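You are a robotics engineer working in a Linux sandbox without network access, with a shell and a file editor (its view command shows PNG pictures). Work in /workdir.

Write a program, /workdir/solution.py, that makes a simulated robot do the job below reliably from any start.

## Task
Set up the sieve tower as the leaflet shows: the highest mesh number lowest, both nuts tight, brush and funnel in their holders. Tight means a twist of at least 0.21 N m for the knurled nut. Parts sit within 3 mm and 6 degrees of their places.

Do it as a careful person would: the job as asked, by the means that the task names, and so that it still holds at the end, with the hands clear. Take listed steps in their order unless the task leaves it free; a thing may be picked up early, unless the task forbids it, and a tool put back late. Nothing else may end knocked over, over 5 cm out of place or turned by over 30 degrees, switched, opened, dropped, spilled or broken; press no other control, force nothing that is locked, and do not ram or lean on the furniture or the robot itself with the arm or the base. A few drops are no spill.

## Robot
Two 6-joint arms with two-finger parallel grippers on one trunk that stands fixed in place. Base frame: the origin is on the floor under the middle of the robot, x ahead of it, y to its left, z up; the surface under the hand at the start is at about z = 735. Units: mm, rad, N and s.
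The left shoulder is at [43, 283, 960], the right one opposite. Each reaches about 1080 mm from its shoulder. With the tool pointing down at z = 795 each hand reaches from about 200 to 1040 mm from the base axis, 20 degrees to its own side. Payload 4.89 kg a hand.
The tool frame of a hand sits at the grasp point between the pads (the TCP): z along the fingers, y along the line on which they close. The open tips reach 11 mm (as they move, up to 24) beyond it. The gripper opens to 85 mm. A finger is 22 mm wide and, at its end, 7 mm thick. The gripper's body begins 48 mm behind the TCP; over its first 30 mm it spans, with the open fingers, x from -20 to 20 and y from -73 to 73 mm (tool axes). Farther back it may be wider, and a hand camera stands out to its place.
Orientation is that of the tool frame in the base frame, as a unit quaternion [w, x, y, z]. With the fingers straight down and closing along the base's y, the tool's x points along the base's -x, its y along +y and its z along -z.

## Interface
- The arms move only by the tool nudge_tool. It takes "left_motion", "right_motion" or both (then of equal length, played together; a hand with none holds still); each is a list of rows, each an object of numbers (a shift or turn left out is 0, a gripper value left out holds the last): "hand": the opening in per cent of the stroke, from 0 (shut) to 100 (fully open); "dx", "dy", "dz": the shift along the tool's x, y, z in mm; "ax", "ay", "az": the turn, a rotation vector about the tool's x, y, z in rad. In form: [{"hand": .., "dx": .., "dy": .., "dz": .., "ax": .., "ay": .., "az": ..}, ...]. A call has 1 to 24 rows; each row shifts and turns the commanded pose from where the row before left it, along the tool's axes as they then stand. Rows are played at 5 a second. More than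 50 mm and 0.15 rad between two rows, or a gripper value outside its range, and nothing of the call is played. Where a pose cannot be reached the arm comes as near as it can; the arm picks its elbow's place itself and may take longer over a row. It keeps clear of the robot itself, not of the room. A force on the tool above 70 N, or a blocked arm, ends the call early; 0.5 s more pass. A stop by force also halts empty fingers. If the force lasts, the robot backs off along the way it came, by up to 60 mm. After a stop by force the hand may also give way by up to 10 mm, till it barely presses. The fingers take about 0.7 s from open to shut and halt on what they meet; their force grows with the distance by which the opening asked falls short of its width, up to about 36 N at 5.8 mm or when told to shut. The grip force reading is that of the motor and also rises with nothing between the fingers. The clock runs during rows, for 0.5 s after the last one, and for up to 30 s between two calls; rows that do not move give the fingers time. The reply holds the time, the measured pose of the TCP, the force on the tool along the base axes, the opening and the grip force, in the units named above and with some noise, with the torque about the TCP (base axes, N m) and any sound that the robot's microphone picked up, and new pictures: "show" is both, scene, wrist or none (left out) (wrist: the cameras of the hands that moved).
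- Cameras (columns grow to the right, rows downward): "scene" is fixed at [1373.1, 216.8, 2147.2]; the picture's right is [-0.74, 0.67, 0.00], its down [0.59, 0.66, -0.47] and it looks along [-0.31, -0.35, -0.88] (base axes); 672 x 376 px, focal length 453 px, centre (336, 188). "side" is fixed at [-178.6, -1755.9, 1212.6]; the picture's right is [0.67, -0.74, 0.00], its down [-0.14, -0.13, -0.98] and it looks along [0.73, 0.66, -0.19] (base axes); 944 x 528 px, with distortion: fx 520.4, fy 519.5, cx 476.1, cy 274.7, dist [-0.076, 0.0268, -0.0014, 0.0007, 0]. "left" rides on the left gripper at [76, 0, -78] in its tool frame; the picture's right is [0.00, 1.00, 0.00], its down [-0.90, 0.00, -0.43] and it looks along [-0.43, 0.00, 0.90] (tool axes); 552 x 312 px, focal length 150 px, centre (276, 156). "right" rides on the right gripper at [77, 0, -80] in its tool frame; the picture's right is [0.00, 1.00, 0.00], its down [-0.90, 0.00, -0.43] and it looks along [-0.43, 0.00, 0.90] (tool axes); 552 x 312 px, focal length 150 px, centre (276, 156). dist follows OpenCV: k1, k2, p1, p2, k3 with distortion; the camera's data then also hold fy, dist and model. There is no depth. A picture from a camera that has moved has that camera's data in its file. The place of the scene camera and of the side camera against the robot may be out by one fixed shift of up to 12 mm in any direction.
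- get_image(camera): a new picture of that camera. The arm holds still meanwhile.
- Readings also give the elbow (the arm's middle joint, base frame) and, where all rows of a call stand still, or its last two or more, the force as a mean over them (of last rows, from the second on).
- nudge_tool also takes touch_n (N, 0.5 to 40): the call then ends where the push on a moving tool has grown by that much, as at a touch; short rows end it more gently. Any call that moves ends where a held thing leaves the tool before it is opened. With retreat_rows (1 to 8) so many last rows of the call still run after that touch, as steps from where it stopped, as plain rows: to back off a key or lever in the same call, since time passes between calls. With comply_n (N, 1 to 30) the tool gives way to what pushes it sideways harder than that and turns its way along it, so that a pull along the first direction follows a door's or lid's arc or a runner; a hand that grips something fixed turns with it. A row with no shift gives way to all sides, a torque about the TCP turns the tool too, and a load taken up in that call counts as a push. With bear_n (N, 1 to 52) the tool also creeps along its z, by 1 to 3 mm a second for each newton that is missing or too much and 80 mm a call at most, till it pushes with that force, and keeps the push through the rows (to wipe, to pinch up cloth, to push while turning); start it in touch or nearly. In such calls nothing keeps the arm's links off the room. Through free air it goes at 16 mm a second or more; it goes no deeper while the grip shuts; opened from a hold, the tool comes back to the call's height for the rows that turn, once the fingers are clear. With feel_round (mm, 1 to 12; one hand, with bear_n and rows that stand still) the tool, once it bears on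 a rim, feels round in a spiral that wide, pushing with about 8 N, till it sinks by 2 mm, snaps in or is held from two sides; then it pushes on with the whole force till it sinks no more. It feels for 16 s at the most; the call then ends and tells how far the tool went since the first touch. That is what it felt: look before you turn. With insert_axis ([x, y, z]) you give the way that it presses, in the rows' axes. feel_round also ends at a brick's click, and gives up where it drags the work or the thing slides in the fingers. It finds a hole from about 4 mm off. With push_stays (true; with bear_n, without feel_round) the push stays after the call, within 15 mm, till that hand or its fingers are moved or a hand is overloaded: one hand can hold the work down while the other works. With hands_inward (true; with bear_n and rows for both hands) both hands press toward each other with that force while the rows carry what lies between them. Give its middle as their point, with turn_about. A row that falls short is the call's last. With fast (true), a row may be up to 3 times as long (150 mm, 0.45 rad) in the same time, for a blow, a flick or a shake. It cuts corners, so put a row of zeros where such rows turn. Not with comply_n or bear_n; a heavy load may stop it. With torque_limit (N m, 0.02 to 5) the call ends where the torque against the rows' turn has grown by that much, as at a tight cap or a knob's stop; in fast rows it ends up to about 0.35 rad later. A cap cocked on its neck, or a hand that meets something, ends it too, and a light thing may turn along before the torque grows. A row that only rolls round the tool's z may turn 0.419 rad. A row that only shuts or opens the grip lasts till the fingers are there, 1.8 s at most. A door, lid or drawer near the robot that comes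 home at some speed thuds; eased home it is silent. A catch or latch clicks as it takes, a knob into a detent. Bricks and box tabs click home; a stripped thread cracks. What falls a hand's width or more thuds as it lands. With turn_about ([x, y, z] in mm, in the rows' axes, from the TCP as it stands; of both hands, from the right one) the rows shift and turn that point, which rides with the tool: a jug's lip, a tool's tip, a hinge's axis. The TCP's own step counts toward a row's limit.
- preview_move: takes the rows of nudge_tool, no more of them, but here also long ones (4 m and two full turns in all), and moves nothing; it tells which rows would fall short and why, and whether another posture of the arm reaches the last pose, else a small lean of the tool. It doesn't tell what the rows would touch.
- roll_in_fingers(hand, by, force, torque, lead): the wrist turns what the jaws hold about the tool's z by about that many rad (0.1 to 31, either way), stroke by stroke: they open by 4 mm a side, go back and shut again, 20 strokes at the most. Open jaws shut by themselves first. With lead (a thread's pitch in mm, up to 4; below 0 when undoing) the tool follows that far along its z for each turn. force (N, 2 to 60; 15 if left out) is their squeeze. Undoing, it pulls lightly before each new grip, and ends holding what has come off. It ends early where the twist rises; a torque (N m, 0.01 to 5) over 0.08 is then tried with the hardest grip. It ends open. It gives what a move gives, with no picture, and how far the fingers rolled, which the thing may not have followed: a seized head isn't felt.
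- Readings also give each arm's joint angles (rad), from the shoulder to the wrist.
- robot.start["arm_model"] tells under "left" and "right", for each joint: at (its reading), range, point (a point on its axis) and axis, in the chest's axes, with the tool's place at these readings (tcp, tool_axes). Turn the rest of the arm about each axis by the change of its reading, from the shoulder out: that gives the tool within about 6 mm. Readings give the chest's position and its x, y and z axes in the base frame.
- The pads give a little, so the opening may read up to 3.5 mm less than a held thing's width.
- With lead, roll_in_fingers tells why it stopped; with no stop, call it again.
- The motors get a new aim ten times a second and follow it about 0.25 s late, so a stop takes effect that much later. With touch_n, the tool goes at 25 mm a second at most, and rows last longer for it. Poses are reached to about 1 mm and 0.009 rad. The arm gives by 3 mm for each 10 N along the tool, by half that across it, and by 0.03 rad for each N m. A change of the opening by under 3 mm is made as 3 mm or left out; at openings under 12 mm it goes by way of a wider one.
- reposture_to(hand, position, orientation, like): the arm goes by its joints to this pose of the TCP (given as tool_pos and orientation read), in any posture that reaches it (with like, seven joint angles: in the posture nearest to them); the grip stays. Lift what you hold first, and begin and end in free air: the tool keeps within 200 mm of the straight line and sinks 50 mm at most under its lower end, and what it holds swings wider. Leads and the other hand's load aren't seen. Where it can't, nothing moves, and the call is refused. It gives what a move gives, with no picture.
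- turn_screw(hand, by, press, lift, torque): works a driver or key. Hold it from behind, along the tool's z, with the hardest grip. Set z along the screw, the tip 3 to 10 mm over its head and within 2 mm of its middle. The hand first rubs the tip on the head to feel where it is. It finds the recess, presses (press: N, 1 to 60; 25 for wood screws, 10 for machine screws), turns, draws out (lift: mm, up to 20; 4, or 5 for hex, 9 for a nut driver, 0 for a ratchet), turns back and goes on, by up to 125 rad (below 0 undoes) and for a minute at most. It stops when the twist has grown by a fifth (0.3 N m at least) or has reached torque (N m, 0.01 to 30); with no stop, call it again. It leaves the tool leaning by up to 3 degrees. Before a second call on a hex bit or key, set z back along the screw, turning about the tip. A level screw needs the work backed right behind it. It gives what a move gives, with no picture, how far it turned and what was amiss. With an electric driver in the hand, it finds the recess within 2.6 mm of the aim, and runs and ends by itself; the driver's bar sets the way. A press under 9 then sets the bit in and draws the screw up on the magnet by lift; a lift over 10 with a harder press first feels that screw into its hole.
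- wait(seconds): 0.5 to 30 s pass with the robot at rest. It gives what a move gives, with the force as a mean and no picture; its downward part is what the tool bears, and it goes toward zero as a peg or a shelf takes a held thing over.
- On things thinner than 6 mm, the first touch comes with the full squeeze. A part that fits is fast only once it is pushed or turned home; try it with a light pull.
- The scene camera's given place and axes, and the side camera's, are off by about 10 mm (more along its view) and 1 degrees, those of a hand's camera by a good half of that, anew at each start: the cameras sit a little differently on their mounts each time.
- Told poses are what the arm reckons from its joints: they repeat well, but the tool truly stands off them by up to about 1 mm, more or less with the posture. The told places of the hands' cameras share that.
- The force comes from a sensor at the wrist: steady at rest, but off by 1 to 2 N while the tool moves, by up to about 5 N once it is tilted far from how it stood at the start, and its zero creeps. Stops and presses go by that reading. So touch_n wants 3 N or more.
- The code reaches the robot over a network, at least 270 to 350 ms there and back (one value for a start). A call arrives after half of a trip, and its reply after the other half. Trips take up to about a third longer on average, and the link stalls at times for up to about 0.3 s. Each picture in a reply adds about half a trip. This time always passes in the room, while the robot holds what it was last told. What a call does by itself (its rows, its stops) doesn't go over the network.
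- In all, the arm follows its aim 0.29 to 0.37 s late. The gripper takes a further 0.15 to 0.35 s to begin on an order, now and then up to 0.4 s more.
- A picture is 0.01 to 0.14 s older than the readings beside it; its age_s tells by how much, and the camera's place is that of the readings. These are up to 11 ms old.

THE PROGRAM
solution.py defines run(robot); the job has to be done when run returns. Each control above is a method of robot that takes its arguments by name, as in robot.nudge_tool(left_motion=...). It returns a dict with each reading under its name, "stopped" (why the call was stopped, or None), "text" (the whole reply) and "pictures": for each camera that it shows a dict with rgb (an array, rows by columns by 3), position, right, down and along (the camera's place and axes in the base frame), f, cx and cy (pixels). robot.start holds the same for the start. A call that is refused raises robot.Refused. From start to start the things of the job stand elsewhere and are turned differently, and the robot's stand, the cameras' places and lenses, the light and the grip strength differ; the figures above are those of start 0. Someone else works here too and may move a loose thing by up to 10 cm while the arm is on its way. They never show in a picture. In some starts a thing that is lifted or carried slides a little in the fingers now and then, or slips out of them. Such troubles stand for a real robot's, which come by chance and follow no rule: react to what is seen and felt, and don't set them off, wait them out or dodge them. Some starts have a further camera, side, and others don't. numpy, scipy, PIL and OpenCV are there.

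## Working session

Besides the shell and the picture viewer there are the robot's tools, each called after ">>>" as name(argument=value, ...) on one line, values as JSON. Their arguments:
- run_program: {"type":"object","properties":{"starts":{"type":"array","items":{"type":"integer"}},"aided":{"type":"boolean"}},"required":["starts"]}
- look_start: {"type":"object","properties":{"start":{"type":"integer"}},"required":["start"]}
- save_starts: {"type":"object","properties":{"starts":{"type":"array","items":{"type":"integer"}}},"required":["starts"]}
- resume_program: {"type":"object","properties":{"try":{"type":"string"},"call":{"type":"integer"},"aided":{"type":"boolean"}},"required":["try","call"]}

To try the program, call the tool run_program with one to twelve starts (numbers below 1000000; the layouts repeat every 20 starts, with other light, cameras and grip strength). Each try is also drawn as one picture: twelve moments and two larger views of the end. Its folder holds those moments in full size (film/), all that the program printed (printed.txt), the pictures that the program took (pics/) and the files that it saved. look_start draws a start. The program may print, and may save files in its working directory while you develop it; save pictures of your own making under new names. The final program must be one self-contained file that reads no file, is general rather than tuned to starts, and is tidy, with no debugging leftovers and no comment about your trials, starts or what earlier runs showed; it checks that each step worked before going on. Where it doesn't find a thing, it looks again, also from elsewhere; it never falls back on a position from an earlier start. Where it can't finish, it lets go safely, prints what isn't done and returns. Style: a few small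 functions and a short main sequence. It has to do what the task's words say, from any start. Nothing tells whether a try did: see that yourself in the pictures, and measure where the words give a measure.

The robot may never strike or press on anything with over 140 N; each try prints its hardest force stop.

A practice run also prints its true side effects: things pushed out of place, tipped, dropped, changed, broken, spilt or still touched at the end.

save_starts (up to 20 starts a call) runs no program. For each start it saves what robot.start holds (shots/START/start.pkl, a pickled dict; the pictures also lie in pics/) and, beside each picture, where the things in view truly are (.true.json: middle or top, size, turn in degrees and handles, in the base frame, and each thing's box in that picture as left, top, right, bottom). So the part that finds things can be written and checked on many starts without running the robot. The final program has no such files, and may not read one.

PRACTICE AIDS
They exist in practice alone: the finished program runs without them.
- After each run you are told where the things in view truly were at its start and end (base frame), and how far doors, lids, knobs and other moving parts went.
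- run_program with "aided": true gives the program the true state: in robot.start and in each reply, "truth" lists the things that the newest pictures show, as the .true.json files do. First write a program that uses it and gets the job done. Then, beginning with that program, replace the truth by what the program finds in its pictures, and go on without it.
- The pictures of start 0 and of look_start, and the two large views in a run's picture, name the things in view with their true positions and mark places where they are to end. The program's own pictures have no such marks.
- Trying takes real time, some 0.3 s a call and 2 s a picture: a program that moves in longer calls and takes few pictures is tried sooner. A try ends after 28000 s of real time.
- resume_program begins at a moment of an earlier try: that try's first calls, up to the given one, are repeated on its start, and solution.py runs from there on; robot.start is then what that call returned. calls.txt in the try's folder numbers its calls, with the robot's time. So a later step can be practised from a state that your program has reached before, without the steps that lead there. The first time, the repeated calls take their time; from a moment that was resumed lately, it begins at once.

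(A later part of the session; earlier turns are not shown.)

```bash
cd /workdir && ls && wc -l src/* && cat dev/build.sh && cat src/a_model.py
```

```text
data
dev
pics
runs
shots
solution.py
src
src_016
src_018
start0
v
  268 src/a_model.py
  258 src/b_vision.py
  164 src/c_arm.py
  457 src/d_job.py
 1147 total
#!/bin/bash
# dev/build.sh [final | runs/X call]
cd /workdir
cat src/a_model.py src/b_vision.py src/c_arm.py src/d_job.py > solution.py
[ "$1" = final ] && exit
cat dev/debug.py >> solution.py
[ -n "$EXP" ] && cat dev/$EXP.py >> solution.py
python3 - "$@" <<'P' >> solution.py
import sys,pickle,numpy as np
def L(o): return o.tolist() if isinstance(o,np.ndarray) else {k:L(v) for k,v in o.items()} if isinstance(o,dict) else [L(v) for v in o] if isinstance(o,(list,tuple)) else o
print('RESUME=',repr(pickle.dumps(L(pickle.load(open(sys.argv[1]+'/log.pkl','rb'))['states'][int(sys.argv[2])]))) if len(sys.argv)>2 else None)
P
"""Builds the sieve tower: pan, sieves, lid, clamp bar, buffers, nuts, funnel and brush.

Lengths are in mm and angles in rad. Poses are 4 x 4 matrices. Unless named otherwise they are
given in the stand's frame: its origin lies on the floor under the middle of the stand's ring,
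x points away from the robot, y along the two rods to the left, z up.
"""
import contextlib
import itertools
import math
from dataclasses import dataclass, field

import cv2
import numpy as np
from numpy.linalg import inv, norm
from scipy.ndimage import maximum_filter1d
from scipy.spatial import ConvexHull
from scipy.spatial.distance import cdist
from scipy.spatial.transform import Rotation

# ---------------------------------------------------------------- the work place and the parts

TABLE_TOP, TABLE_EDGE = 735, -255
BOARD = (-201, 119, -400, 400, 735, 747)      # boxes: x from, x to, y from, y to, z from, z to
PLATE = (-78, 46, -100, 100, 747, 763)
LABEL = (-70.7, -49.2, -42.6, 42.6, 763, 763)
BAR = (-86, 86, -12, 12, 0, 10)
ROD_Y, ROD_TOP = 70, 950
HOLDER_X, HOLDER_Y, HOLDER_TOP = -56, 66, 792.5
SOCKETS = ((4, -304.6), (77, -149.6))         # wooden, fixed to the board
WALL_Y, LEAFLET_X = 550, 150
PITCH, TWIST = 1.25, .28                      # of the nuts; the twist (N m) lies safely over the 0.21 asked for
BOARD_RGB = np.array([0.56, 0.47, 0.40])      # under neutral light


@dataclass(eq=False)
class Kind:
    profile: list         # (radius, height) round the part's own axis; None for the bar
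    width: float          # between the pads
    band: tuple           # the heights between which the pads may take it
    depth: float          # how far it goes down into or over its seat
    play: float = 3       # a touch that is less than this above the seat counts as seated
    pitches: tuple = (0,)  # how the hand may lean against the axis when it sets it there
    squeeze: float = 0    # the opening that holds it, in per cent
    two_way: bool = False  # the same upside down
    floor: tuple = (0, 0)  # radius and height of the floor of its hollow
    tinted: float = 0     # the height from which it shows its own colour


PAN = Kind([(0, 0), (29.5, 0), (29.5, 25), (26.7, 25)], 59, (10, 25), 6, floor=(26.7, 4))
SIEVE = Kind([(26, 0), (26, 5), (29.5, 5), (29.5, 20), (26.5, 20)], 59, (6.5, 20), 5, floor=(26.5, 5.3))
LID = Kind([(26, 0), (26, 5), (29.5, 5), (29.5, 11), (13, 11), (13, 23), (0, 23)], 26, (12.5, 23), 5,
           pitches=(0, .2, -.2))
CLAMP = Kind(None, 24, (2, 10), 37, 8, two_way=True)
BUFFER = Kind([(5, 0), (11, 0), (11, 12), (5, 12)], 22, (2, 12), 27, 2.5, squeeze=18, two_way=True)
NUT = Kind([(3.3, 0), (14, 0), (14, 13), (3.3, 13)], 28, (2.5, 13), 15, 10)
FUNNEL = Kind([(3.5, 0), (3.5, 32), (21.5, 56), (21.5, 66), (20, 66), (0, 66)], 44, (44, 66), 30, 10,
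              (-.5, -.7, -.9), tinted=62)
BRUSH = Kind([(6, 0), (6, 76), (7.7, 95.5), (0, 95.5)], 12, (35, 70), 30, 10, (-.5, -.7, -.9), tinted=76)
ANY_PITCH = (0, .2, -.2, .4, -.4, .6, -.6, 1, -1, 1.57, -1.57)

# Colours: hue (degrees), saturation and brightness, each from and to.
METAL = ((-180, 360), (0, .16), (.2, 9))
RUBBER = ((-180, 360), (0, .4), (0, .3))
BRASS = ((33, 58), (.4, 1), (.15, 9))
BRISTLE = ((-30, 40), (0, .5), (0, .4))
DARK_METAL = ((-180, 360), (0, .22), (0, .7))
MESHES = {325: ((252, 325), (.2, 1), (.1, 9)),    # purple
          200: ((203, 245), (.22, 1), (.1, 9)),   # blue
          150: ((160, 198), (.22, 1), (.1, 9)),   # teal
          100: ((80, 152), (.2, 1), (.1, 9)),     # green
          80: ((36, 62), (.4, 1), (.1, 9)),       # yellow
          60: ((13, 30), (.45, 1), (.1, 9)),      # orange
          40: ((-20, 11), (.33, 1), (.1, 9))}     # red


@dataclass(eq=False)
class Part:
    name: str
    kind: Kind
    colour: tuple
    goal: tuple           # where the middle of its foot is to end
    side: int             # the half of the board that is searched first: 1 left, -1 right
    pose: np.ndarray = None
    placed: bool = False
    misses: list = field(default_factory=list)    # where it was looked for in vain


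def parts_in_order():
    """The parts in the leaflet's order."""
    parts = [Part('catch pan', PAN, METAL, (0, 0, 763.5), 1)]
    for level, mesh in enumerate(sorted(MESHES, reverse=True)):
        parts.append(Part(f'sieve {mesh}', SIEVE, MESHES[mesh], (0, 0, 783.5 + 15 * level), 1))
    return parts + [
        Part('lid', LID, METAL, (0, 0, 888.5), -1),
        Part('clamp bar', CLAMP, METAL, (0, 0, 913), -1),
        Part('right buffer', BUFFER, RUBBER, (0, -ROD_Y, 923), -1),
        Part('left buffer', BUFFER, RUBBER, (0, ROD_Y, 923), -1),
        Part('right nut', NUT, BRASS, (0, -ROD_Y, 935), -1),
        Part('left nut', NUT, BRASS, (0, ROD_Y, 935), -1),
        Part('funnel', FUNNEL, DARK_METAL, (HOLDER_X, -HOLDER_Y, 763), -1),
        Part('brush', BRUSH, BRISTLE, (HOLDER_X, HOLDER_Y, 763), -1)]


class Trouble(Exception):
    """A step did not work as meant."""


# ---------------------------------------------------------------- geometry

UP = np.array([0., 0., 1.])
DOWN = np.diag([-1., 1., -1., 1.])            # the fingers down, closing along y


def frame(place=(0, 0, 0), turn=(0, 0, 0)):
    pose = np.eye(4)
    pose[:3, :3] = cv2.Rodrigues(np.array(turn, float))[0]
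    pose[:3, 3] = place
    return pose


def apply(pose, points):
    return points @ pose[:3, :3].T + pose[:3, 3]


def unit(vectors):
    return vectors / (norm(vectors, axis=-1, keepdims=True) + 1e-9)


def yawed(angle):
    return frame(turn=(0, 0, angle))


def pitched(angle):
    return frame(turn=(0, angle, 0))


def around(tilt, count, arc=2 * math.pi):
    """Turns that tilt a thing alike, towards so many sides."""
    return [yawed(arc * i / count) @ pitched(tilt) for i in range(count)]


def raised(pose, height):
    return frame(UP * height) @ pose


def tilt_of(pose):
    return math.acos(min(1, max(-1, pose[2, 2])))


def inside(box, points, margin=0):
    x, y = points[..., 0], points[..., 1]
    return (x > box[0] - margin) & (x < box[1] + margin) & (y > box[2] - margin) & (y < box[3] + margin)


def ground(points, margin=0):
    """The height of the plate, the board or the table under the points."""
    return np.where(inside(PLATE, points, margin), PLATE[5],
                    np.where(inside(BOARD, points, margin), BOARD[5], TABLE_TOP))


def corners(box):
    return np.array(list(itertools.product(box[:2], box[2:4], box[4:])), float)


def segment(a, b, count):
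    """Points on a line, as rows of place and direction."""
    a, b = np.array(a, float), np.array(b, float)
    places = a + (np.arange(count)[:, None] + .5) / count * (b - a)
    return np.hstack([places, np.tile(unit(b - a), (count, 1))])


def circle(radius, centre):
    """Points on a level circle, as rows of place and direction."""
    angles = np.linspace(0, 2 * math.pi, int(10 + 1.2 * radius), endpoint=False)
    cos, sin, zero = np.cos(angles), np.sin(angles), 0 * angles
    return np.stack([centre[0] + radius * cos, centre[1] + radius * sin, centre[2] + zero, -sin, cos, zero], 1)


def box_edges(box, eye, spacing, inner=True):
    """The level edges of a box that the eye sees; without inner, only those of its outline."""
    ends = corners(box)[[0, 4, 6, 2], :2]
    edges = []
    for a, b in zip(ends, np.roll(ends, -1, 0)):
        facing = box[4] < box[5] and (eye[:2] - a) @ [b[1] - a[1], a[0] - b[0]] > 0
        heights = [box[4]] * int(facing) + [box[5]] * int(inner or not facing)
        edges += [segment((*a, z), (*b, z), int(norm(b - a) / spacing) + 1) for z in heights]
    return np.vstack(edges)


def unhidden(kind, rows, eye):
    """The rows whose places the turned body does not hide from the eye."""
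    rays = rows[:, None, :3] + np.geomspace(1.5, 70, 14)[:, None] * unit(eye - rows[:, :3])[:, None]
    radii, heights = np.transpose(kind.profile)
    out, up = norm(rays[..., :2], axis=-1), rays[..., 2]
    hollow = (out < kind.floor[0]) & (up > kind.floor[1])
    return rows[(hollow | (out > np.interp(up, heights, radii, left=0, right=0) - .4)).all(1)]


def outline(kind, eye):
    """The edges of a part that the eye sees, in the part's frame."""
    if kind.profile is None:
        return np.vstack([box_edges(BAR, eye, 6)] + [circle(5, (x, 0, BAR[5])) for x in (-ROD_Y, ROD_Y)])
    edges = [circle(r, (0, 0, z)) for r, z in [*kind.profile, kind.floor] if r]
    for (r0, z0), (r1, z1) in zip(kind.profile, kind.profile[1:]):
        if z1 - z0 > 4:
            graze = (r0 + (r1 - r0) * (eye[2] - z0) / (z1 - z0)) / (norm(eye[:2]) + 1e-9)
            for sign in (1, -1) if abs(graze) < .9 else ():
                angle = math.atan2(eye[1], eye[0]) + sign * math.acos(graze)
                out = np.array([math.cos(angle), math.sin(angle)])
                edges.append(segment((*r0 * out, z0), (*r1 * out, z1), int((z1 - z0) / 4)))
    return unhidden(kind, np.vstack(edges), eye)


def skin(kind, eye):
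    """Points on the coloured faces of a part that the eye sees, in the part's frame."""
    if kind.profile is None:
        return np.array([(x, y, BAR[5]) for x in np.linspace(-80, 80, 7) for y in (-7, 7)])
    rows = np.vstack([circle((r0 + r1) / 2, (0, 0, (z0 + z1) / 2))[::2]
                      for (r0, z0), (r1, z1) in zip(kind.profile, kind.profile[1:]) if z0 >= kind.tinted])
    seen = unhidden(kind, rows, eye)
    return (seen if len(seen) else rows)[:, :3]


def hull(kind):
    """Points that enclose a part, in its frame."""
    if kind.profile is None:
        return np.array(list(itertools.product(np.linspace(BAR[0], BAR[1], 13), BAR[2:4], BAR[4:])))
    return np.vstack([circle(r, (0, 0, z))[::2, :3] for r, z in kind.profile])


def middle(kind):
    return UP * hull(kind)[:, 2].max() / 2


def flipped(kind):
    """The turn that sets a part on its head in the same place."""
    return frame(2 * middle(kind)) @ pitched(math.pi)


def goal_of(part):
    return frame(part.goal) @ yawed(math.pi / 2 * (part.kind is CLAMP))


def centre_of(part):
    return apply(part.pose, middle(part.kind))


def stand_edges(eye, detail):
    edges = [box_edges(PLATE, eye, 10), box_edges(BOARD, eye, 20, inner=False)]
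    if detail:
        edges += [box_edges(LABEL, eye, 7), circle(34, (0, 0, 768.5))]
        edges += [circle(r, (HOLDER_X, y, HOLDER_TOP)) for r, y in ((10.5, HOLDER_Y), (9.3, -HOLDER_Y))]
    return np.vstack(edges)


def tip_reach(opening):
    """How far the finger tips stand beyond the TCP."""
    return 24.2 - 13 * (max(opening - 10, 0) / 75) ** 2.2


def gripper_blocks(opening):
    """The corners of the blocks that the fingers and the body fill in the tool frame, the pads first."""
    half, tip = opening / 2, tip_reach(opening)
    cuts = [(11, half, half + 7, tip), (11, half, half + 9, tip - 28), (15, half, half + 27, tip - 44),
            (20, min(half, 25), 65 + opening / 10, -62), (20, 0, 66, -85)]      # x, y from, y to, z
    fingers = [[(sx * x, side * y, z) for x, *ys, z in pair for sx in (1, -1) for y in ys]
               for pair in zip(cuts, cuts[1:]) for side in (1, -1)]
    return np.array(fingers + [corners((-21, 21, -40, 40, -80, -48))])
```

```bash
cd /workdir && cat src/b_vision.py
```

```text
# ---------------------------------------------------------------- pictures

STILL = np.zeros((1, 3))


class View:
    """A picture of a hand's camera, prepared for comparing it with outlines and colours."""

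    def __init__(self, arm, picture):
        self.arm, self.rgb = arm, picture['rgb'].astype(np.float32) / 255
        self.focus, self.centre = picture['f'], np.array([picture['cx'], picture['cy']]) - .5
        axes = Rotation.from_matrix(np.stack([picture[k] for k in ('right', 'down', 'along')], 1))
        self.told = frame(picture['position'], axes.as_rotvec())
        self.lab = cv2.GaussianBlur(cv2.cvtColor(self.rgb, cv2.COLOR_RGB2Lab), (0, 0), .6)
        self.free = np.ones(self.rgb.shape[:2], np.float32)
        for block in gripper_blocks(arm.opening):
            covered = self.pixels(apply(inv(self.pose) @ arm.pose, block))
            cv2.fillConvexPoly(self.free, cv2.convexHull(covered.round().astype(np.int32)), 0)
        self.free = cv2.erode(self.free, np.ones((5, 5)))
        dx, dy = (cv2.Sobel(self.lab, cv2.CV_32F, i, 1 - i, scale=1 / 8) for i in (1, 0))
        xx, xy, yy = ((a * b).sum(2) for a, b in ((dx, dx), (dx, dy), (dy, dy)))
        self.grain = np.dstack([(yy - xx) / (xx + yy + 4), -2 * xy / (xx + yy + 4), np.ones_like(xx)])
        self.grain *= self.free[..., None]
        self.masks = {}

    @property
    def pose(self):
        return inv(self.arm.stand) @ self.told @ mount_frame(self.arm.mount)

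    def pixels(self, points):
        """Where points of the camera's frame lie in the picture."""
        return self.centre + self.focus * points[..., :2] / np.maximum(points[..., 2:], 1)

    def strokes(self, to_camera, edges):
        """The edges' pixels and their directions in the picture."""
        pixels = self.pixels(apply(to_camera, edges[:, :3]))
        return pixels, unit(self.pixels(apply(to_camera, edges[:, :3] + edges[:, 3:] / 10)) - pixels)

    def under(self, image, points, shifts):
        """The image's values at the points, for each of their shifts."""
        points, shifts = apply(inv(self.pose), points), shifts @ self.pose[:3, :3]
        return sample(image, self.pixels(points.astype(np.float32) + shifts.astype(np.float32)[:, None]))

    def mask(self, colour):
        """For each pixel: whether it has the colour, and whether it is clear of the hand."""
        if colour not in self.masks:
            hsv = cv2.cvtColor(self.rgb * self.arm.balance.astype(np.float32), cv2.COLOR_RGB2HSV)
            hsv[..., 0] = (hsv[..., 0] + 30) % 360 - 30
            low, high = np.transpose(colour)
            self.masks[colour] = np.dstack([((hsv >= low) & (hsv <= high)).all(2) * self.free, self.free])
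        return self.masks[colour]


def mount_frame(mount):
    return frame(mount[:3], mount[3:] / 150)


def sample(image, pixels):
    flat = pixels.reshape(len(pixels), -1, 2).astype(np.float32)
    return cv2.remap(image, flat, None, cv2.INTER_LINEAR).reshape(pixels.shape[:-1] + image.shape[2:])


def nearest_edges(view, pixels, directions, reach):
    """Seeks across each stroke for the picture's edge. Gives its pixel, the normal and a weight."""
    normals = directions[:, ::-1] * [1, -1]
    steps = np.arange(-reach - 1, reach + 1.1, .5)
    across = pixels[:, None] + steps[:, None] * normals[:, None]
    colours = sum(sample(view.lab, across + along * directions[:, None]) for along in (-1, 0, 1)) / 3
    slope = norm(colours[:, 2:] - colours[:, :-2], axis=2)
    before, here, after, steps = slope[:, :-2], slope[:, 1:-1], slope[:, 2:], steps[2:-2]
    peaks = here * (here >= before) * (here >= after)
    best = np.arange(len(pixels)), (peaks * np.exp(-1.4 * (steps / reach) ** 2)).argmax(1)
    fine = (before - after)[best] / (2 * (before - 2 * here + after)[best] - 1e-9)
    found = pixels + (steps[best[1]] + np.clip(fine, -.5, .5) / 2)[:, None] * normals
    usable = (sample(view.free, pixels) > .99) & (sample(view.free, found) > .99) & (peaks[best] > 1)
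    return found, normals, usable * np.minimum(peaks[best] / 6, 1)


def fit_edges(views, edges_for, to_camera, values, stiffness, reaches):
    """Adjusts values, held to their first guess by stiffness, till the edges lie on the pictures'."""
    guess, count = values, len(values)
    for reach in reaches:
        matrix, pull = np.diag(stiffness) + np.eye(count) * .02, stiffness * (values - guess)
        for view in views:
            now = to_camera(view, values)
            edges = edges_for(inv(now)[:3, 3])
            pixels, directions = view.strokes(now, edges)
            found, normals, weights = nearest_edges(view, pixels, directions, reach)
            miss = ((pixels - found) * normals).sum(1)
            weights = weights / (1 + (4 * miss / reach) ** 2) ** 1.5
            moved = [view.pixels(apply(to_camera(view, values + step), edges[:, :3])) for step in np.eye(count) / 100]
            slopes = ((np.array(moved) - pixels) * normals).sum(2) * 100
            matrix, pull = matrix + slopes * weights @ slopes.T, pull + slopes @ (weights * miss)
        values = values - np.linalg.solve(matrix, pull)
    return values


def edge_scores(view, pose, edges, shifts=STILL):
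    """For each shift of the pose: how well the picture's edges run along these, and how many are in sight."""
    x, y = view.strokes(inv(view.pose) @ pose, edges)[1].T
    grain = view.under(view.grain, apply(pose, edges[:, :3]), shifts)
    return np.stack([(grain[..., 0] * (x * x - y * y) + grain[..., 1] * 2 * x * y).mean(1), grain[..., 2].mean(1)])


def likeness(part, views, pose, shifts=STILL):
    """For each shift of the pose: how much the pictures look like the part, up to about 1."""
    eyes = [(inv(pose) @ view.pose)[:3, 3] for view in views]
    coloured, seen = sum(view.under(view.mask(part.colour), apply(pose, skin(part.kind, eye)), shifts).mean(1).T
                         for view, eye in zip(views, eyes))
    enough = min(len(views), 2.5) * .6
    scores = np.minimum(.15 + 2 * coloured / np.maximum(seen, enough / 2), 1)
    worth = scores >= min(.5, scores.max())
    along, seen = sum(edge_scores(view, pose, outline(part.kind, eye), shifts[worth]) for view, eye in zip(views, eyes))
    scores[worth] *= along / np.maximum(seen, enough)
    return scores * worth


def exactness(part, views, pose):
    """Like likeness for one pose, but stricter: only edges that lie on the outline count."""
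    hits = seen = 0
    for view in views:
        pixels, directions = view.strokes(inv(view.pose) @ pose, outline(part.kind, (inv(pose) @ view.pose)[:3, 3]))
        found, _, weights = nearest_edges(view, pixels, directions, 1.5)
        hits += np.mean(np.sqrt(weights) * np.exp(-(norm(found - pixels, axis=1) / .8) ** 2))
        seen += np.mean(sample(view.free, pixels))
    return hits / max(seen, .4)


def merit(part, views, pose):
    return exactness(part, views, pose) + likeness(part, views, pose)[0] / 2


# How stiffly a fit holds the part's shifts and turns, each along and about its own x, y and z.
LOOSE, LEVEL = (0, 0, .02, .02, .02, 0), (0, 0, 1e6, 1e6, 1e6, 0)
ON_ROD, IN_HAND = (0, 0, .02, 1e6, 1e6, 0), (.1, 1e6, .1, 1e6, 3, 1e6)


def refined(part, views, pose, stiffness=LOOSE, reaches=(4, 3, 2.5, 2, 1.5, 1.5)):
    """The pose, shifted and turned in the part's own frame till it fits the pictures."""
    centre, stiffness = frame(middle(part.kind)), np.array(stiffness, float)
    stiffness[3] += 1e6 * (part.kind is CLAMP)
    about, back = pose @ centre, inv(centre)
    cameras = {view: inv(view.pose) @ about for view in views}
    change = lambda values: frame(values[:3], values[3:] / 30) @ back
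    values = fit_edges(views, lambda eye: outline(part.kind, eye), lambda view, v: cameras[view] @ change(v),
                       np.zeros(6), stiffness, reaches)
    return about @ change(values)


def resting_turns(kind):
    """The ways a part may lie: first the usual ones, then the others."""
    if kind is CLAMP:
        return around(0, 48, math.pi), around(.1, 72)
    if kind in (FUNNEL, BRUSH):
        return around(0, 1), around(1.25 if kind is FUNNEL else 1.55, 36) + around(math.pi, 1)
    if kind in (BUFFER, NUT):
        return around(0, 1), around(.7, 4) + around(math.pi / 2, 8, math.pi)
    return around(0, 1), around(.43, 8) + around(math.pi, 1) + around(math.pi / 2, 12)


def candidates(part, views, turns, centres, half, step, others=(), keep=4):
    """The likeliest poses of the part, resting in one of the turns, in squares round the centres."""
    grid = np.array(list(itertools.product(np.arange(-half, half + 1, step), repeat=2)), float)
    found, body = [], hull(part.kind)
    for turn, centre in itertools.product(turns, centres):
        turn = turn @ frame(-middle(part.kind))
        turned = apply(turn, body)
        lowest = turned[:, 2].min()
        foot = turned[turned[:, 2] < lowest + 1, :2].mean(0)
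        pose = frame((*centre, BOARD[5] - lowest)) @ turn
        shifts = np.column_stack([grid, ground(grid + centre + foot) - BOARD[5]])
        scores = likeness(part, views, pose, shifts)
        for place, radius in others:
            scores[norm(grid + centre - place, axis=1) < radius] = -1
        found.append((scores.max(), frame(shifts[scores.argmax()]) @ pose))
    return [refined(part, views, pose, LEVEL if abs(pose[2, 2]) > .999 else LOOSE)
            for _, pose in sorted(found, key=lambda f: -f[0])[:keep]]


def oddness(kind, pose):
    """How many things speak against a loose part resting like this."""
    points = apply(pose, hull(kind))
    gap = (points[:, 2] - ground(points, -2)).min()
    leans, on_step = .02 < tilt_of(pose) < 1.2, np.ptp(ground(points, 2)) > 0
    return sum([abs(gap) > 3.5, leans and not on_step, tilt_of(pose) > 2.6, leans and tilt_of(pose) < .2])


def examine(part, views, centre):
    """The pose near the centre that explains the pictures best."""
    usual, unusual = resting_turns(part.kind)
    poses = candidates(part, views, usual, [centre], 16, 2) + candidates(part, views, unusual, [centre], 16, 2, keep=7)
    return max(poses, key=lambda pose: merit(part, views, pose) - .12 * oddness(part.kind, pose)
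               - .03 * (tilt_of(pose) > .02))


def examine_goal(part, views):
    """The pose in its seat, or caught above it, that explains the pictures best."""
    goal, across = goal_of(part), range(-16, 17, 2)
    shifts = np.array(list(itertools.product(across, across, range(0, int(part.kind.depth) + 9, 2))), float)
    starts = [shifts[likeness(part, views, goal, shifts).argmax()]] + [UP * height for height in (0, 4, 8, 12)]
    stiffness = ON_ROD if part.kind in (BUFFER, NUT) else LOOSE
    poses = [refined(part, views, frame(shift) @ goal, stiffness) for shift in starts]
    return max(poses, key=lambda pose: merit(part, views, pose) - .015 * min(norm(pose[:3, 3] - part.goal), 5))


def rough_stand(views):
    """The match and the pose (base frame) of the dark blue plate on the brown board."""
    xs, ys = np.arange(150, 1150, 4.), np.arange(-600, 700, 4.)
    floor = np.stack([*np.meshgrid(xs, ys, indexing='ij'), np.full((len(xs), len(ys)), 757.)], -1)
    patch = np.stack(np.meshgrid(np.arange(-140, 101, 4.), np.arange(-180, 181, 4.), [0], indexing='ij'), -1)[:, :, 0]
    best = 0, None
    for view in views:
        pixels = view.pixels(apply(inv(view.told), floor))
        yellowness = sample(view.lab[..., 2], pixels)
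        for yaw in np.arange(-.4, .41, .05):
            template = np.where(inside(PLATE, apply(yawed(-yaw), patch)), -1, 1).astype(np.float32)
            _, match, _, (j, i) = cv2.minMaxLoc(cv2.matchTemplate(yellowness, template, cv2.TM_CCOEFF_NORMED))
            if match > best[0]:
                best = match, frame((xs[i] + 140, ys[j] + 180, 0), (0, 0, yaw))
    return best


def fit_stand(arm, views, with_mount):
    """Fits the stand's place, and with_mount the camera's seat too. Gives how well it then fits."""
    def change(values):
        return frame(values[:3], (0, 0, values[3] / 200))

    def to_camera(view, values):
        return inv(view.told @ mount_frame(values[4:])) @ stand @ change(values)

    stiffness = np.array([0, 0, 10, 0] + [.02] * 6 if with_mount else [0, 0, 1e6, 0] + [1e6] * 6, float)
    stand, mount, fits = arm.stand, arm.mount, []
    for dx, dy in itertools.product((0, -9, 9), repeat=2):
        values = np.r_[dx, dy, 0, 0, mount]
        for detail, reaches in ((False, (9, 8, 7, 6, 5, 4, 3)), (True, (3, 2, 2, 1.5, 1.5))):
            values = fit_edges(views, lambda eye: stand_edges(eye, detail), to_camera, values, stiffness, reaches)
        arm.stand, arm.mount = stand @ change(values), values[4:]
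        fits.append((np.mean([stand_likeness(view) for view in views]), arm.stand, arm.mount))
    quality, arm.stand, arm.mount = max(fits, key=lambda fit: fit[0])
    return quality


def stand_likeness(view):
    edges = np.vstack([box_edges(box, view.pose[:3, 3], 6) for box in (PLATE, LABEL)])
    along, seen = edge_scores(view, np.eye(4), edges)[:, 0]
    return along / max(seen, .3)


def white_balance(views):
    """The gains that give the board its known colour."""
    spots = np.array(list(itertools.product(range(-190, 110, 15), range(-390, 390, 15), [BOARD[5]])), float)
    colours = []
    for view in views:
        pixels = view.pixels(apply(inv(view.pose), spots[~inside(PLATE, spots, 20)]))
        colours.append(sample(view.rgb, pixels)[sample(view.free, pixels) > .99])
    return BOARD_RGB / np.median(np.vstack(colours), 0)
```

```bash
cd /workdir && cat src/d_job.py | head -420
```

```text
# ---------------------------------------------------------------- getting about

class Cell:
    """The two arms and the parts."""

    def __init__(self, robot):
        self.arms = [Arm(robot, 'left', 1), Arm(robot, 'right', -1)]
        self.robot, self.parts, self.working = robot, parts_in_order(), None

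    def besides(self, part):
        return [other for other in self.parts if other is not part]

    def use(self, arm):
        """Takes the other arm out of this one's way."""
        other = self.working
        if other not in (None, arm):
            place = apply(inv(other.stand), other.shoulder)[0] + 340, other.side * 340, 1020
            travel(self, other, aimed(place))
        self.working = arm


def travel(cell, arm, target):
    """Brings the hand to the target, over whatever is in the way. A load stays as low as it safely can."""
    cell.use(arm)
    load, lowest = [], 880
    if arm.part:
        body = hull(arm.part.kind)
        load = [apply(arm.held, corners(np.ravel([body.min(0), body.max(0)], 'F')))]
        lowest = 790 + arm.pose[2, 3] - apply(arm.pose @ arm.held, body)[:, 2].min()
    space, path = Space(arm, cell.besides(arm.part), arm.opening, load), between(arm.pose, target, 14)
    needed = maximum_filter1d([space.clear_height(pose, lowest) for pose in path], 7)
    needed = np.minimum(np.maximum.accumulate(needed), np.maximum.accumulate(needed[::-1])[::-1])
    heights = np.maximum(needed, min(arm.pose[2, 3], target[2, 3]))
    for height, leg in itertools.groupby(zip(heights[1:], path[1:]), key=lambda stop: stop[0]):
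        end = list(leg)[-1][1]
        change_height(arm, height)
        arm.move(raised(end, height - end[2, 3]), 25 if load else 45)
    if norm(arm.pose[:2, 3] - target[:2, 3]) > 15:
        arm.ease(raised(target, max(0, arm.pose[2, 3] - target[2, 3] - 30)))
    change_height(arm, target[2, 3])


def change_height(arm, height):
    rise = height - arm.pose[2, 3]
    if rise < -2:
        arm.ease(raised(arm.pose, rise))
    elif rise > 2:
        arm.move(raised(arm.pose, rise), 25)


def look_from(cell, arm, tool):
    travel(cell, arm, arm.within_reach(tool))
    return arm.look()


# ---------------------------------------------------------------- finding things

def find_stand(arm):
    """Looks down from high up, from several places if need be, till the stand is seen."""
    for x, y in ((480, 200), (650, 200), (560, 50), (380, 100)):
        arm.move(aimed((x, arm.side * y, 1130), 0, .3))
        match, stand = rough_stand([arm.look()])
        if match > .5:
            return stand
    raise Trouble('the stand was not found')


def calibrate(cell, arm):
    """Measures the stand's place and the camera's seat from pictures of the stand."""
    s, views = arm.side, []
    high = [(-60, 60, 1120, 0, .2), (0, 0, 990, 0, 0), (0, 20, 990, 1.5, 0), (-30, 60, 990, -.75, .3),
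            (0, 20, 990, -1.5, 0), (-130, 100, 990, -.6, -.3)]
    low = [(-130, 100, 880, -.6, -.3), (-130, 0, 880, 0, -.4), (-115, -30, 850, .5, -.45)]
    for stops in (high, low):
        views += [look_from(cell, arm, aimed((x, s * y, z), s * yaw, pitch)) for x, y, z, yaw, pitch in stops]
        if fit_stand(arm, views, True) < .5:
            raise Trouble('the stand could not be measured')
    arm.balance = white_balance(views)


def nearest(views, place):
    return sorted(views, key=lambda view: norm(view.pose[:2, 3] - place[:2]))[:4]


def search(cell, part, views):
    """The likeliest pose of the part: at first on its own half of the board, later anywhere and any way up."""
    usual, unusual = resting_turns(part.kind)
    taken = [(centre_of(p)[:2], min(p.kind.width, 30) * .8) for p in cell.besides(part) if p.pose is not None]
    taken += [(place, 20) for place in part.misses[-3:]] + [((0, 0), 20)] * (not part.misses)
    found = []
    for tile in itertools.product((-192, -64, 64), part.side * np.arange(-384 if part.misses else 0, 385, 128)):
        near = nearest(views, np.array(tile))
        for turns in [usual] + [unusual[::2]] * bool(part.misses):
            found += [(likeness(part, near, pose)[0] - .1 * (turns is not usual) - .1 * oddness(part.kind, pose), pose)
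                      for pose in candidates(part, near, turns, [tile], 64, 4, taken, keep=1)]
    return max(found, key=lambda f: f[0])[1]


def survey(cell):
    """Looks over the whole board and finds the loose parts that are not where they were last seen."""
    views = []
    for arm in sorted(cell.arms, key=lambda arm: arm is not cell.working):
        views += [look_from(cell, arm, aimed((x, arm.side * y, 1000), 0, .2))
                  for x, y in ((-160, 130), (0, 130), (0, 300), (-160, 300))]
    loose = sorted((part for part in cell.parts if not part.placed), key=lambda part: part.kind is not SIEVE)
    for part in loose:
        if part.pose is not None and likeness(part, nearest(views, centre_of(part)), part.pose)[0] < .25:
            part.pose = None
    for part in loose:
        if part.pose is None:
            part.pose = search(cell, part, views)


def close_views(cell, part):
    """Two near pictures of the part, from different sides."""
    centre, options = centre_of(part), []
    for arm in cell.arms:
        space, others = Space(arm, cell.parts, 85), Space(arm, cell.besides(part), 85)
        for yaw, pitch, away in itertools.product(np.arange(-2, 2.1, .4), (0, -.3, .3, -.6), (75, 130, 220)):
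            tool = aimed(centre, yaw, pitch) @ frame(-away * UP)
            strain = (space.strain(tool) + others.cover(tool, centre) + away / 20
                      + 3 * (arm is not cell.working) - arm.side * centre[1] / 30)
            options.append((strain, arm, tool, unit(apply(tool, CAMERA) - centre)))
    strain, arm, first, ray = min(options, key=lambda o: o[0])
    if strain == math.inf:
        return []
    second = min((o for o in options if o[1] is arm), key=lambda o: o[0] - 12 * min(norm(o[3] - ray), .7))[2]
    return [look_from(cell, arm, tool) for tool in (first, second)]


def follow_stand(cell, views):
    """Measures the stand again, since its loose board may have been pushed."""
    arm = views[0].arm
    before, quality = arm.stand, np.mean([stand_likeness(view) for view in views])
    better = fit_stand(arm, views, False) > max(quality + .03, .5)
    change, arm.stand = inv(before) @ arm.stand, before
    for arm in cell.arms if better else ():
        arm.stand = arm.stand @ change


def recognise(cell, part, views):
    """The part's pose in the views, near where it was last seen; None if it is not there."""
    centre = centre_of(part)[:2]
    if norm(centre - part.goal[:2]) < 25:
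        follow_stand(cell, views)
        pose = examine_goal(part, views)
        if likeness(part, views, pose)[0] > .43:
            return pose
    pose = examine(part, views, centre)
    return pose if likeness(part, views, pose)[0] > .4 else None


def locate(cell, part):
    """Measures the part's pose from near by. Where it is not as last seen, looks for it anew."""
    for attempt in range(9):
        if part.pose is None and attempt % 4 == 2:
            part.pose = goal_of(part)
        elif part.pose is None:
            survey(cell)
        views = close_views(cell, part)
        pose = recognise(cell, part, views) if views else None
        if pose is not None:
            keep_face = part.kind is NUT and pose[:3, 2] @ part.pose[:3, 2] < -.5     # its faces look alike
            part.pose, part.misses = pose @ flipped(NUT) if keep_face else pose, []
            return True
        cell.working.failures.append(cell.working.pose)
        part.misses.append(centre_of(part)[:2])
        part.pose = None
    return False


# ---------------------------------------------------------------- choosing a grasp

def grasp_for(kind, pitch, tilt):
    """The tool's pose in the frame of a part that stands, lies or is upside down, as its tilt says."""
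    height = np.mean(kind.band) if 1 < tilt < 2.1 else kind.band[0] + 11 * abs(math.sin(pitch)) + 9 * math.cos(pitch)
    grasp = aimed(height * UP, 0, pitch) @ frame((9 - tip_reach(kind.width)) * UP)
    return grasp if tilt < 2.1 else frame(sum(kind.band) * UP) @ pitched(math.pi) @ grasp


def off_ground(tool, kind):
    """The pose, raised as far as keeps the fingers off the ground."""
    tips = np.vstack([gripper_blocks(kind.width + more)[:2, :4] for more in (0, 16)])
    pads = apply(tool, np.array([tips - UP * back for back in range(0, 30, 4)]))
    return raised(tool, max(0, (ground(pads, 2) + 2 - pads[..., 2]).max()))


def easiest_hold(space, kind, pose, grasp):
    """Of the turns that leave a part at this pose the same, the easiest to grasp: its strain and pose."""
    flips = [np.eye(4)] + [flipped(kind)] * kind.two_way
    level = math.atan2(pose[2, 1], pose[2, 0]) if norm(pose[2, :2]) > .05 and kind is not CLAMP else 0
    options = []
    for flip, angle in itertools.product(flips, np.arange(0, 6.2, math.pi / (1 if kind is CLAMP else 12))):
        turned = pose @ yawed(level + angle) @ flip
        tool = off_ground(turned @ grasp, kind)
        rise = (tool - turned @ grasp)[2, 3]
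        strain = space.strain(tool) + space.cover(tool, apply(pose, middle(kind))) if rise < 7 else math.inf
        options.append((strain + 2 * rise, turned))
    return min(options, key=lambda o: o[0])


def plan(cell, part, start, end, pitches):
    """The arm, the part's turn and the grasp that bring it most easily from start to end; None if none can."""
    ways = []
    for arm in cell.arms:
        space = Space(arm, cell.besides(part), part.kind.width + 16)
        for pitch in pitches:
            grasp = grasp_for(part.kind, pitch, tilt_of(start))
            strain, turned = easiest_hold(space, part.kind, start, grasp)
            if strain < math.inf:
                strain += easiest_hold(space, part.kind, end, grasp)[0] - arm.side * start[1, 3] / 30
                ways.append((strain, arm, turned, grasp))
    best = min(ways, key=lambda way: way[0], default=[math.inf])
    return best[1:] if best[0] < math.inf else None


def free_places(cell, part, turns):
    """Poses in which the part could be set on the board, those before the stand first."""
    points, body = Space(cell.arms[0], cell.besides(part), 85).points, hull(part.kind)
    spots = itertools.product(range(-140, 60, 45), range(-315, 316, 45), [0])
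    for spot, turn in itertools.product(sorted(spots, key=lambda spot: math.dist(spot, (-140, 0, 0))), turns):
        pose = frame(spot) @ turn @ frame(-middle(part.kind))
        filled = apply(pose, body)
        if (inside(BOARD, filled, -15).all() and not inside(PLATE, filled, 20).any()
                and cdist(filled[:, :2], points[:, :2]).min() > 30):
            yield raised(pose, BOARD[5] - filled[:, 2].min())


def next_move(cell, part):
    """Where to bring the part and how: to its goal if one sure grasp does that, else to a free place first."""
    kind, goal, tilt = part.kind, goal_of(part), tilt_of(part.pose)
    slender = kind in (FUNNEL, BRUSH)
    way = (slender or tilt < .12) and plan(cell, part, part.pose, goal, kind.pitches)
    if way:
        return goal, way
    if tilt > 2.1:                    # upside down: first on its side
        turns, last_stop = around(math.pi / 2, 8), False
    elif tilt > 1 and not slender:    # on its side: set down at a slant, it falls on its foot
        turns, last_stop = around(.7, 8), False
    else:
        turns, last_stop = [yawed(math.pi / 2)] + around(1.5, 6) * slender, True
    for rest in itertools.islice(free_places(cell, part, turns), 50):
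        way = plan(cell, part, part.pose, rest, ANY_PITCH)
        if way and (not last_stop or plan(cell, part, rest, goal, kind.pitches)):
            return rest, way
    return None


# ---------------------------------------------------------------- handling

def holds(arm, kind):
    return -5 < arm.opening - kind.width < 3


def pick(cell, part, arm, pose, grasp):
    """Goes down to the part, makes sure that it is still there, and grips it."""
    kind = part.kind
    arm.open(kind.width + 16)
    travel(cell, arm, raised(off_ground(pose @ grasp, kind), 30))
    arm.ease(off_ground(pose @ grasp, kind), 5)
    views = [arm.look()]
    seen = refined(part, views, pose, LEVEL)
    there = likeness(part, views, seen)[0] > .25 and norm(seen[:3, 3] - pose[:3, 3]) < 6
    if not there and len(arm.failures) < 4:
        raise Trouble(f'the {part.name} is not seen between the fingers')
    seen = seen if there and tilt_of(pose) < 1 else pose
    arm.settle(off_ground(seen @ grasp, kind))
    arm.play([{'hand': kind.squeeze}])
    if not holds(arm, kind):
        arm.open(kind.width + 16)
        raise Trouble(f'the {part.name} did not come between the fingers')
    arm.part, arm.held = part, inv(grasp)
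    arm.held[:3, 3] = (inv(arm.pose) @ seen)[:3, 3] * [1, 0, 1]       # the pads centre and square it


def measure_hold(arm):
    """Sees how the part now sits in the fingers; it may have slid."""
    part, views = arm.part, [arm.look()]
    poses = [refined(part, views, arm.pose @ frame(UP * slide) @ arm.held, IN_HAND, (3, 2, 2, 1.5, 1.5))
             for slide in (0, -3, 3, -6, 6)]
    best = max(poses, key=lambda pose: merit(part, views, pose) * (1.4 if pose is poses[0] else 1))
    held = inv(arm.pose) @ best
    return held if norm(held[:3, 3] - arm.held[:3, 3]) > 2.5 else arm.held


def seat(arm, kind, tool):
    """Lowers the part into its seat. Where it stands on a rim instead, feels for the way in."""
    def press():
        """How far above its seat the part comes to stand."""
        arm.move(raised(arm.pose, tool[2, 3] - 5 - arm.pose[2, 3]), 2, touch_n=5)
        return arm.pose[2, 3] - tool[2, 3]

    def enter(offset):
        arm.settle(frame(offset + UP * (kind.depth + 9)) @ tool)
        return press()

    if enter(0) < kind.play or press() < kind.play:
        return
    if kind in (SIEVE, LID):          # feeling round would drag the loose tower along
        tried = [(arm.pose[2, 3] - tool[2, 3], 0)]
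        for offset in (1.5 * turn[:3, 0] for turn in around(0, 6)):
            arm.move(raised(arm.pose, kind.depth + 3), 5)
            tried.append((enter(offset), offset))
            if tried[-1][0] < kind.play:
                return
        arm.move(raised(arm.pose, kind.depth + 3), 5)
        enter(min(tried, key=lambda trial: trial[0])[1])
        return
    for _ in range(2):
        arm.play([{}, {}], bear_n=10, feel_round=3, insert_axis=(-tool[2, :3]).tolist())
        if press() < kind.play:
            return
    raise Trouble('it did not go into its seat')


def put(cell, arm, end):
    """Carries the held part to the pose, sets it down and lets go."""
    part, kind = arm.part, arm.part.kind
    at_goal = np.allclose(end, goal_of(part))
    strain, end = easiest_hold(Space(arm, cell.besides(part), kind.width + 16), kind, end, inv(arm.held))
    if strain == math.inf:
        raise Trouble(f'the {part.name} cannot be set down as it is held')
    planned = off_ground(end @ inv(arm.held), kind)
    travel(cell, arm, raised(planned, kind.depth * at_goal + 16))
    if not holds(arm, kind):
        raise Trouble(f'the {part.name} has slipped')
    if at_goal:
        tool = end @ inv(measure_hold(arm))
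        seat(arm, kind, raised(tool, max(0, (planned - tool)[2, 3])))     # the finger tips go no deeper than planned
    else:
        arm.move(raised(arm.pose, -24), 2, touch_n=4)
    part.pose = end
    arm.open(kind.width + 16)


def drag_clear(cell, part):
    """Presses on a part that the fingers cannot get round, and draws it to where they can."""
    others = Space(cell.arms[0], cell.besides(part), 85).points
    for distance, turn in itertools.product((18, 35), around(0, 4)):
        shift = frame(distance * turn[:3, 0])
        filled = apply(shift @ part.pose, hull(part.kind))
        free = room_gap(filled).min() > -3 and filled[:, 0].mean() > TABLE_EDGE + 10 and cdist(filled, others).min() > 8
        way = free and plan(cell, part, shift @ part.pose, shift @ part.pose, (0,))
        if way:
            arm, pose, grasp = way
            tool = inv(shift) @ pose @ grasp
            arm.open(0)
            travel(cell, arm, raised(tool, filled[:, 2].max() + tip_reach(0) + 8 - tool[2, 3]))
            arm.move(raised(arm.pose, -14), 2, touch_n=4)
            arm.move(shift @ arm.pose, 1.5, bear_n=12)
            change_height(arm, arm.pose[2, 3] + 25)
            part.pose = shift @ part.pose
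            return
    raise Trouble(f'no way was found to grasp the {part.name}')


def tighten(cell, nut):
    """Runs the nut down its rod and tightens it. One that is down and still turns freely is upside down."""
    pose = frame((*nut.goal[:2], nut.pose[2, 3]))
    way = plan(cell, nut, pose, pose, NUT.pitches)
    if not way:
        raise Trouble(f'the {nut.name} is out of reach')
    arm, pose, grasp = way
    arm.open(NUT.width + 14)
    travel(cell, arm, pose @ grasp)
    arm.settle(pose @ grasp)
    down = is_at_goal(nut)
    for _ in range(2 if down else 4):
        arm.reply = arm.robot.roll_in_fingers(hand=arm.name, by=25, force=15, torque=TWIST, lead=PITCH)
        if 'rose to the torque' in arm.reply['text']:
            arm.open(NUT.width + 14)
            return
    if down:
        nut.pose = nut.pose @ flipped(NUT)
    raise Trouble(f'the {nut.name} did not come tight')


def is_at_goal(part, above=0, aside=4):
    """Whether the part was seen upright in its seat, or at most so much above it and aside."""
    top, aim = (apply(pose, hull(part.kind))[:, 2].max() for pose in (part.pose, goal_of(part)))
    return (norm(centre_of(part)[:2] - part.goal[:2]) < aside and -3.5 < top - aim < 3.5 + above
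            and tilt_of(part.pose) < .1)


def let_go(cell):
    """Sets down whatever the working hand still holds: on a free place, or failing that where it is."""
    arm, troubles = cell.working, (Trouble, StopIteration, cell.robot.Refused)
    if arm.part is None:
        return
    part, empty = arm.part, max(arm.part.kind.squeeze * .85 + .8, 4)
    if arm.opening > empty:
        with contextlib.suppress(*troubles):
            return put(cell, arm, next(free_places(cell, part, [yawed(math.pi / 2)])))
    if arm.opening > empty:
        with contextlib.suppress(*troubles):
            arm.move(raised(arm.pose, TABLE_TOP - arm.pose[2, 3]), 5, touch_n=4)
    below = (arm.pose @ arm.held)[:2, 3]
    part.pose = goal_of(part) if norm(below - part.goal[:2]) < 25 else frame((*below, BOARD[5]))
    arm.open(max(arm.opening, part.kind.width) + 16)


# ---------------------------------------------------------------- the job

def install(cell, part):
    """Works on the part till it is seen at its goal, and, if it is a nut, tight."""
    tight = part.kind is not NUT
    for arm in cell.arms:
        arm.failures = []
    for attempt in range(16):
        aside = 2.1 + attempt / 10 if part.kind in (SIEVE, LID) else 4      # the play of the tower's joints adds up
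        try:
            if not locate(cell, part):
                break
            if tight and is_at_goal(part, 0, aside):
                part.pose, part.placed = goal_of(part), True
                return
            if part.kind is NUT and is_at_goal(part, 10):
                tighten(cell, part)
                tight = True
```

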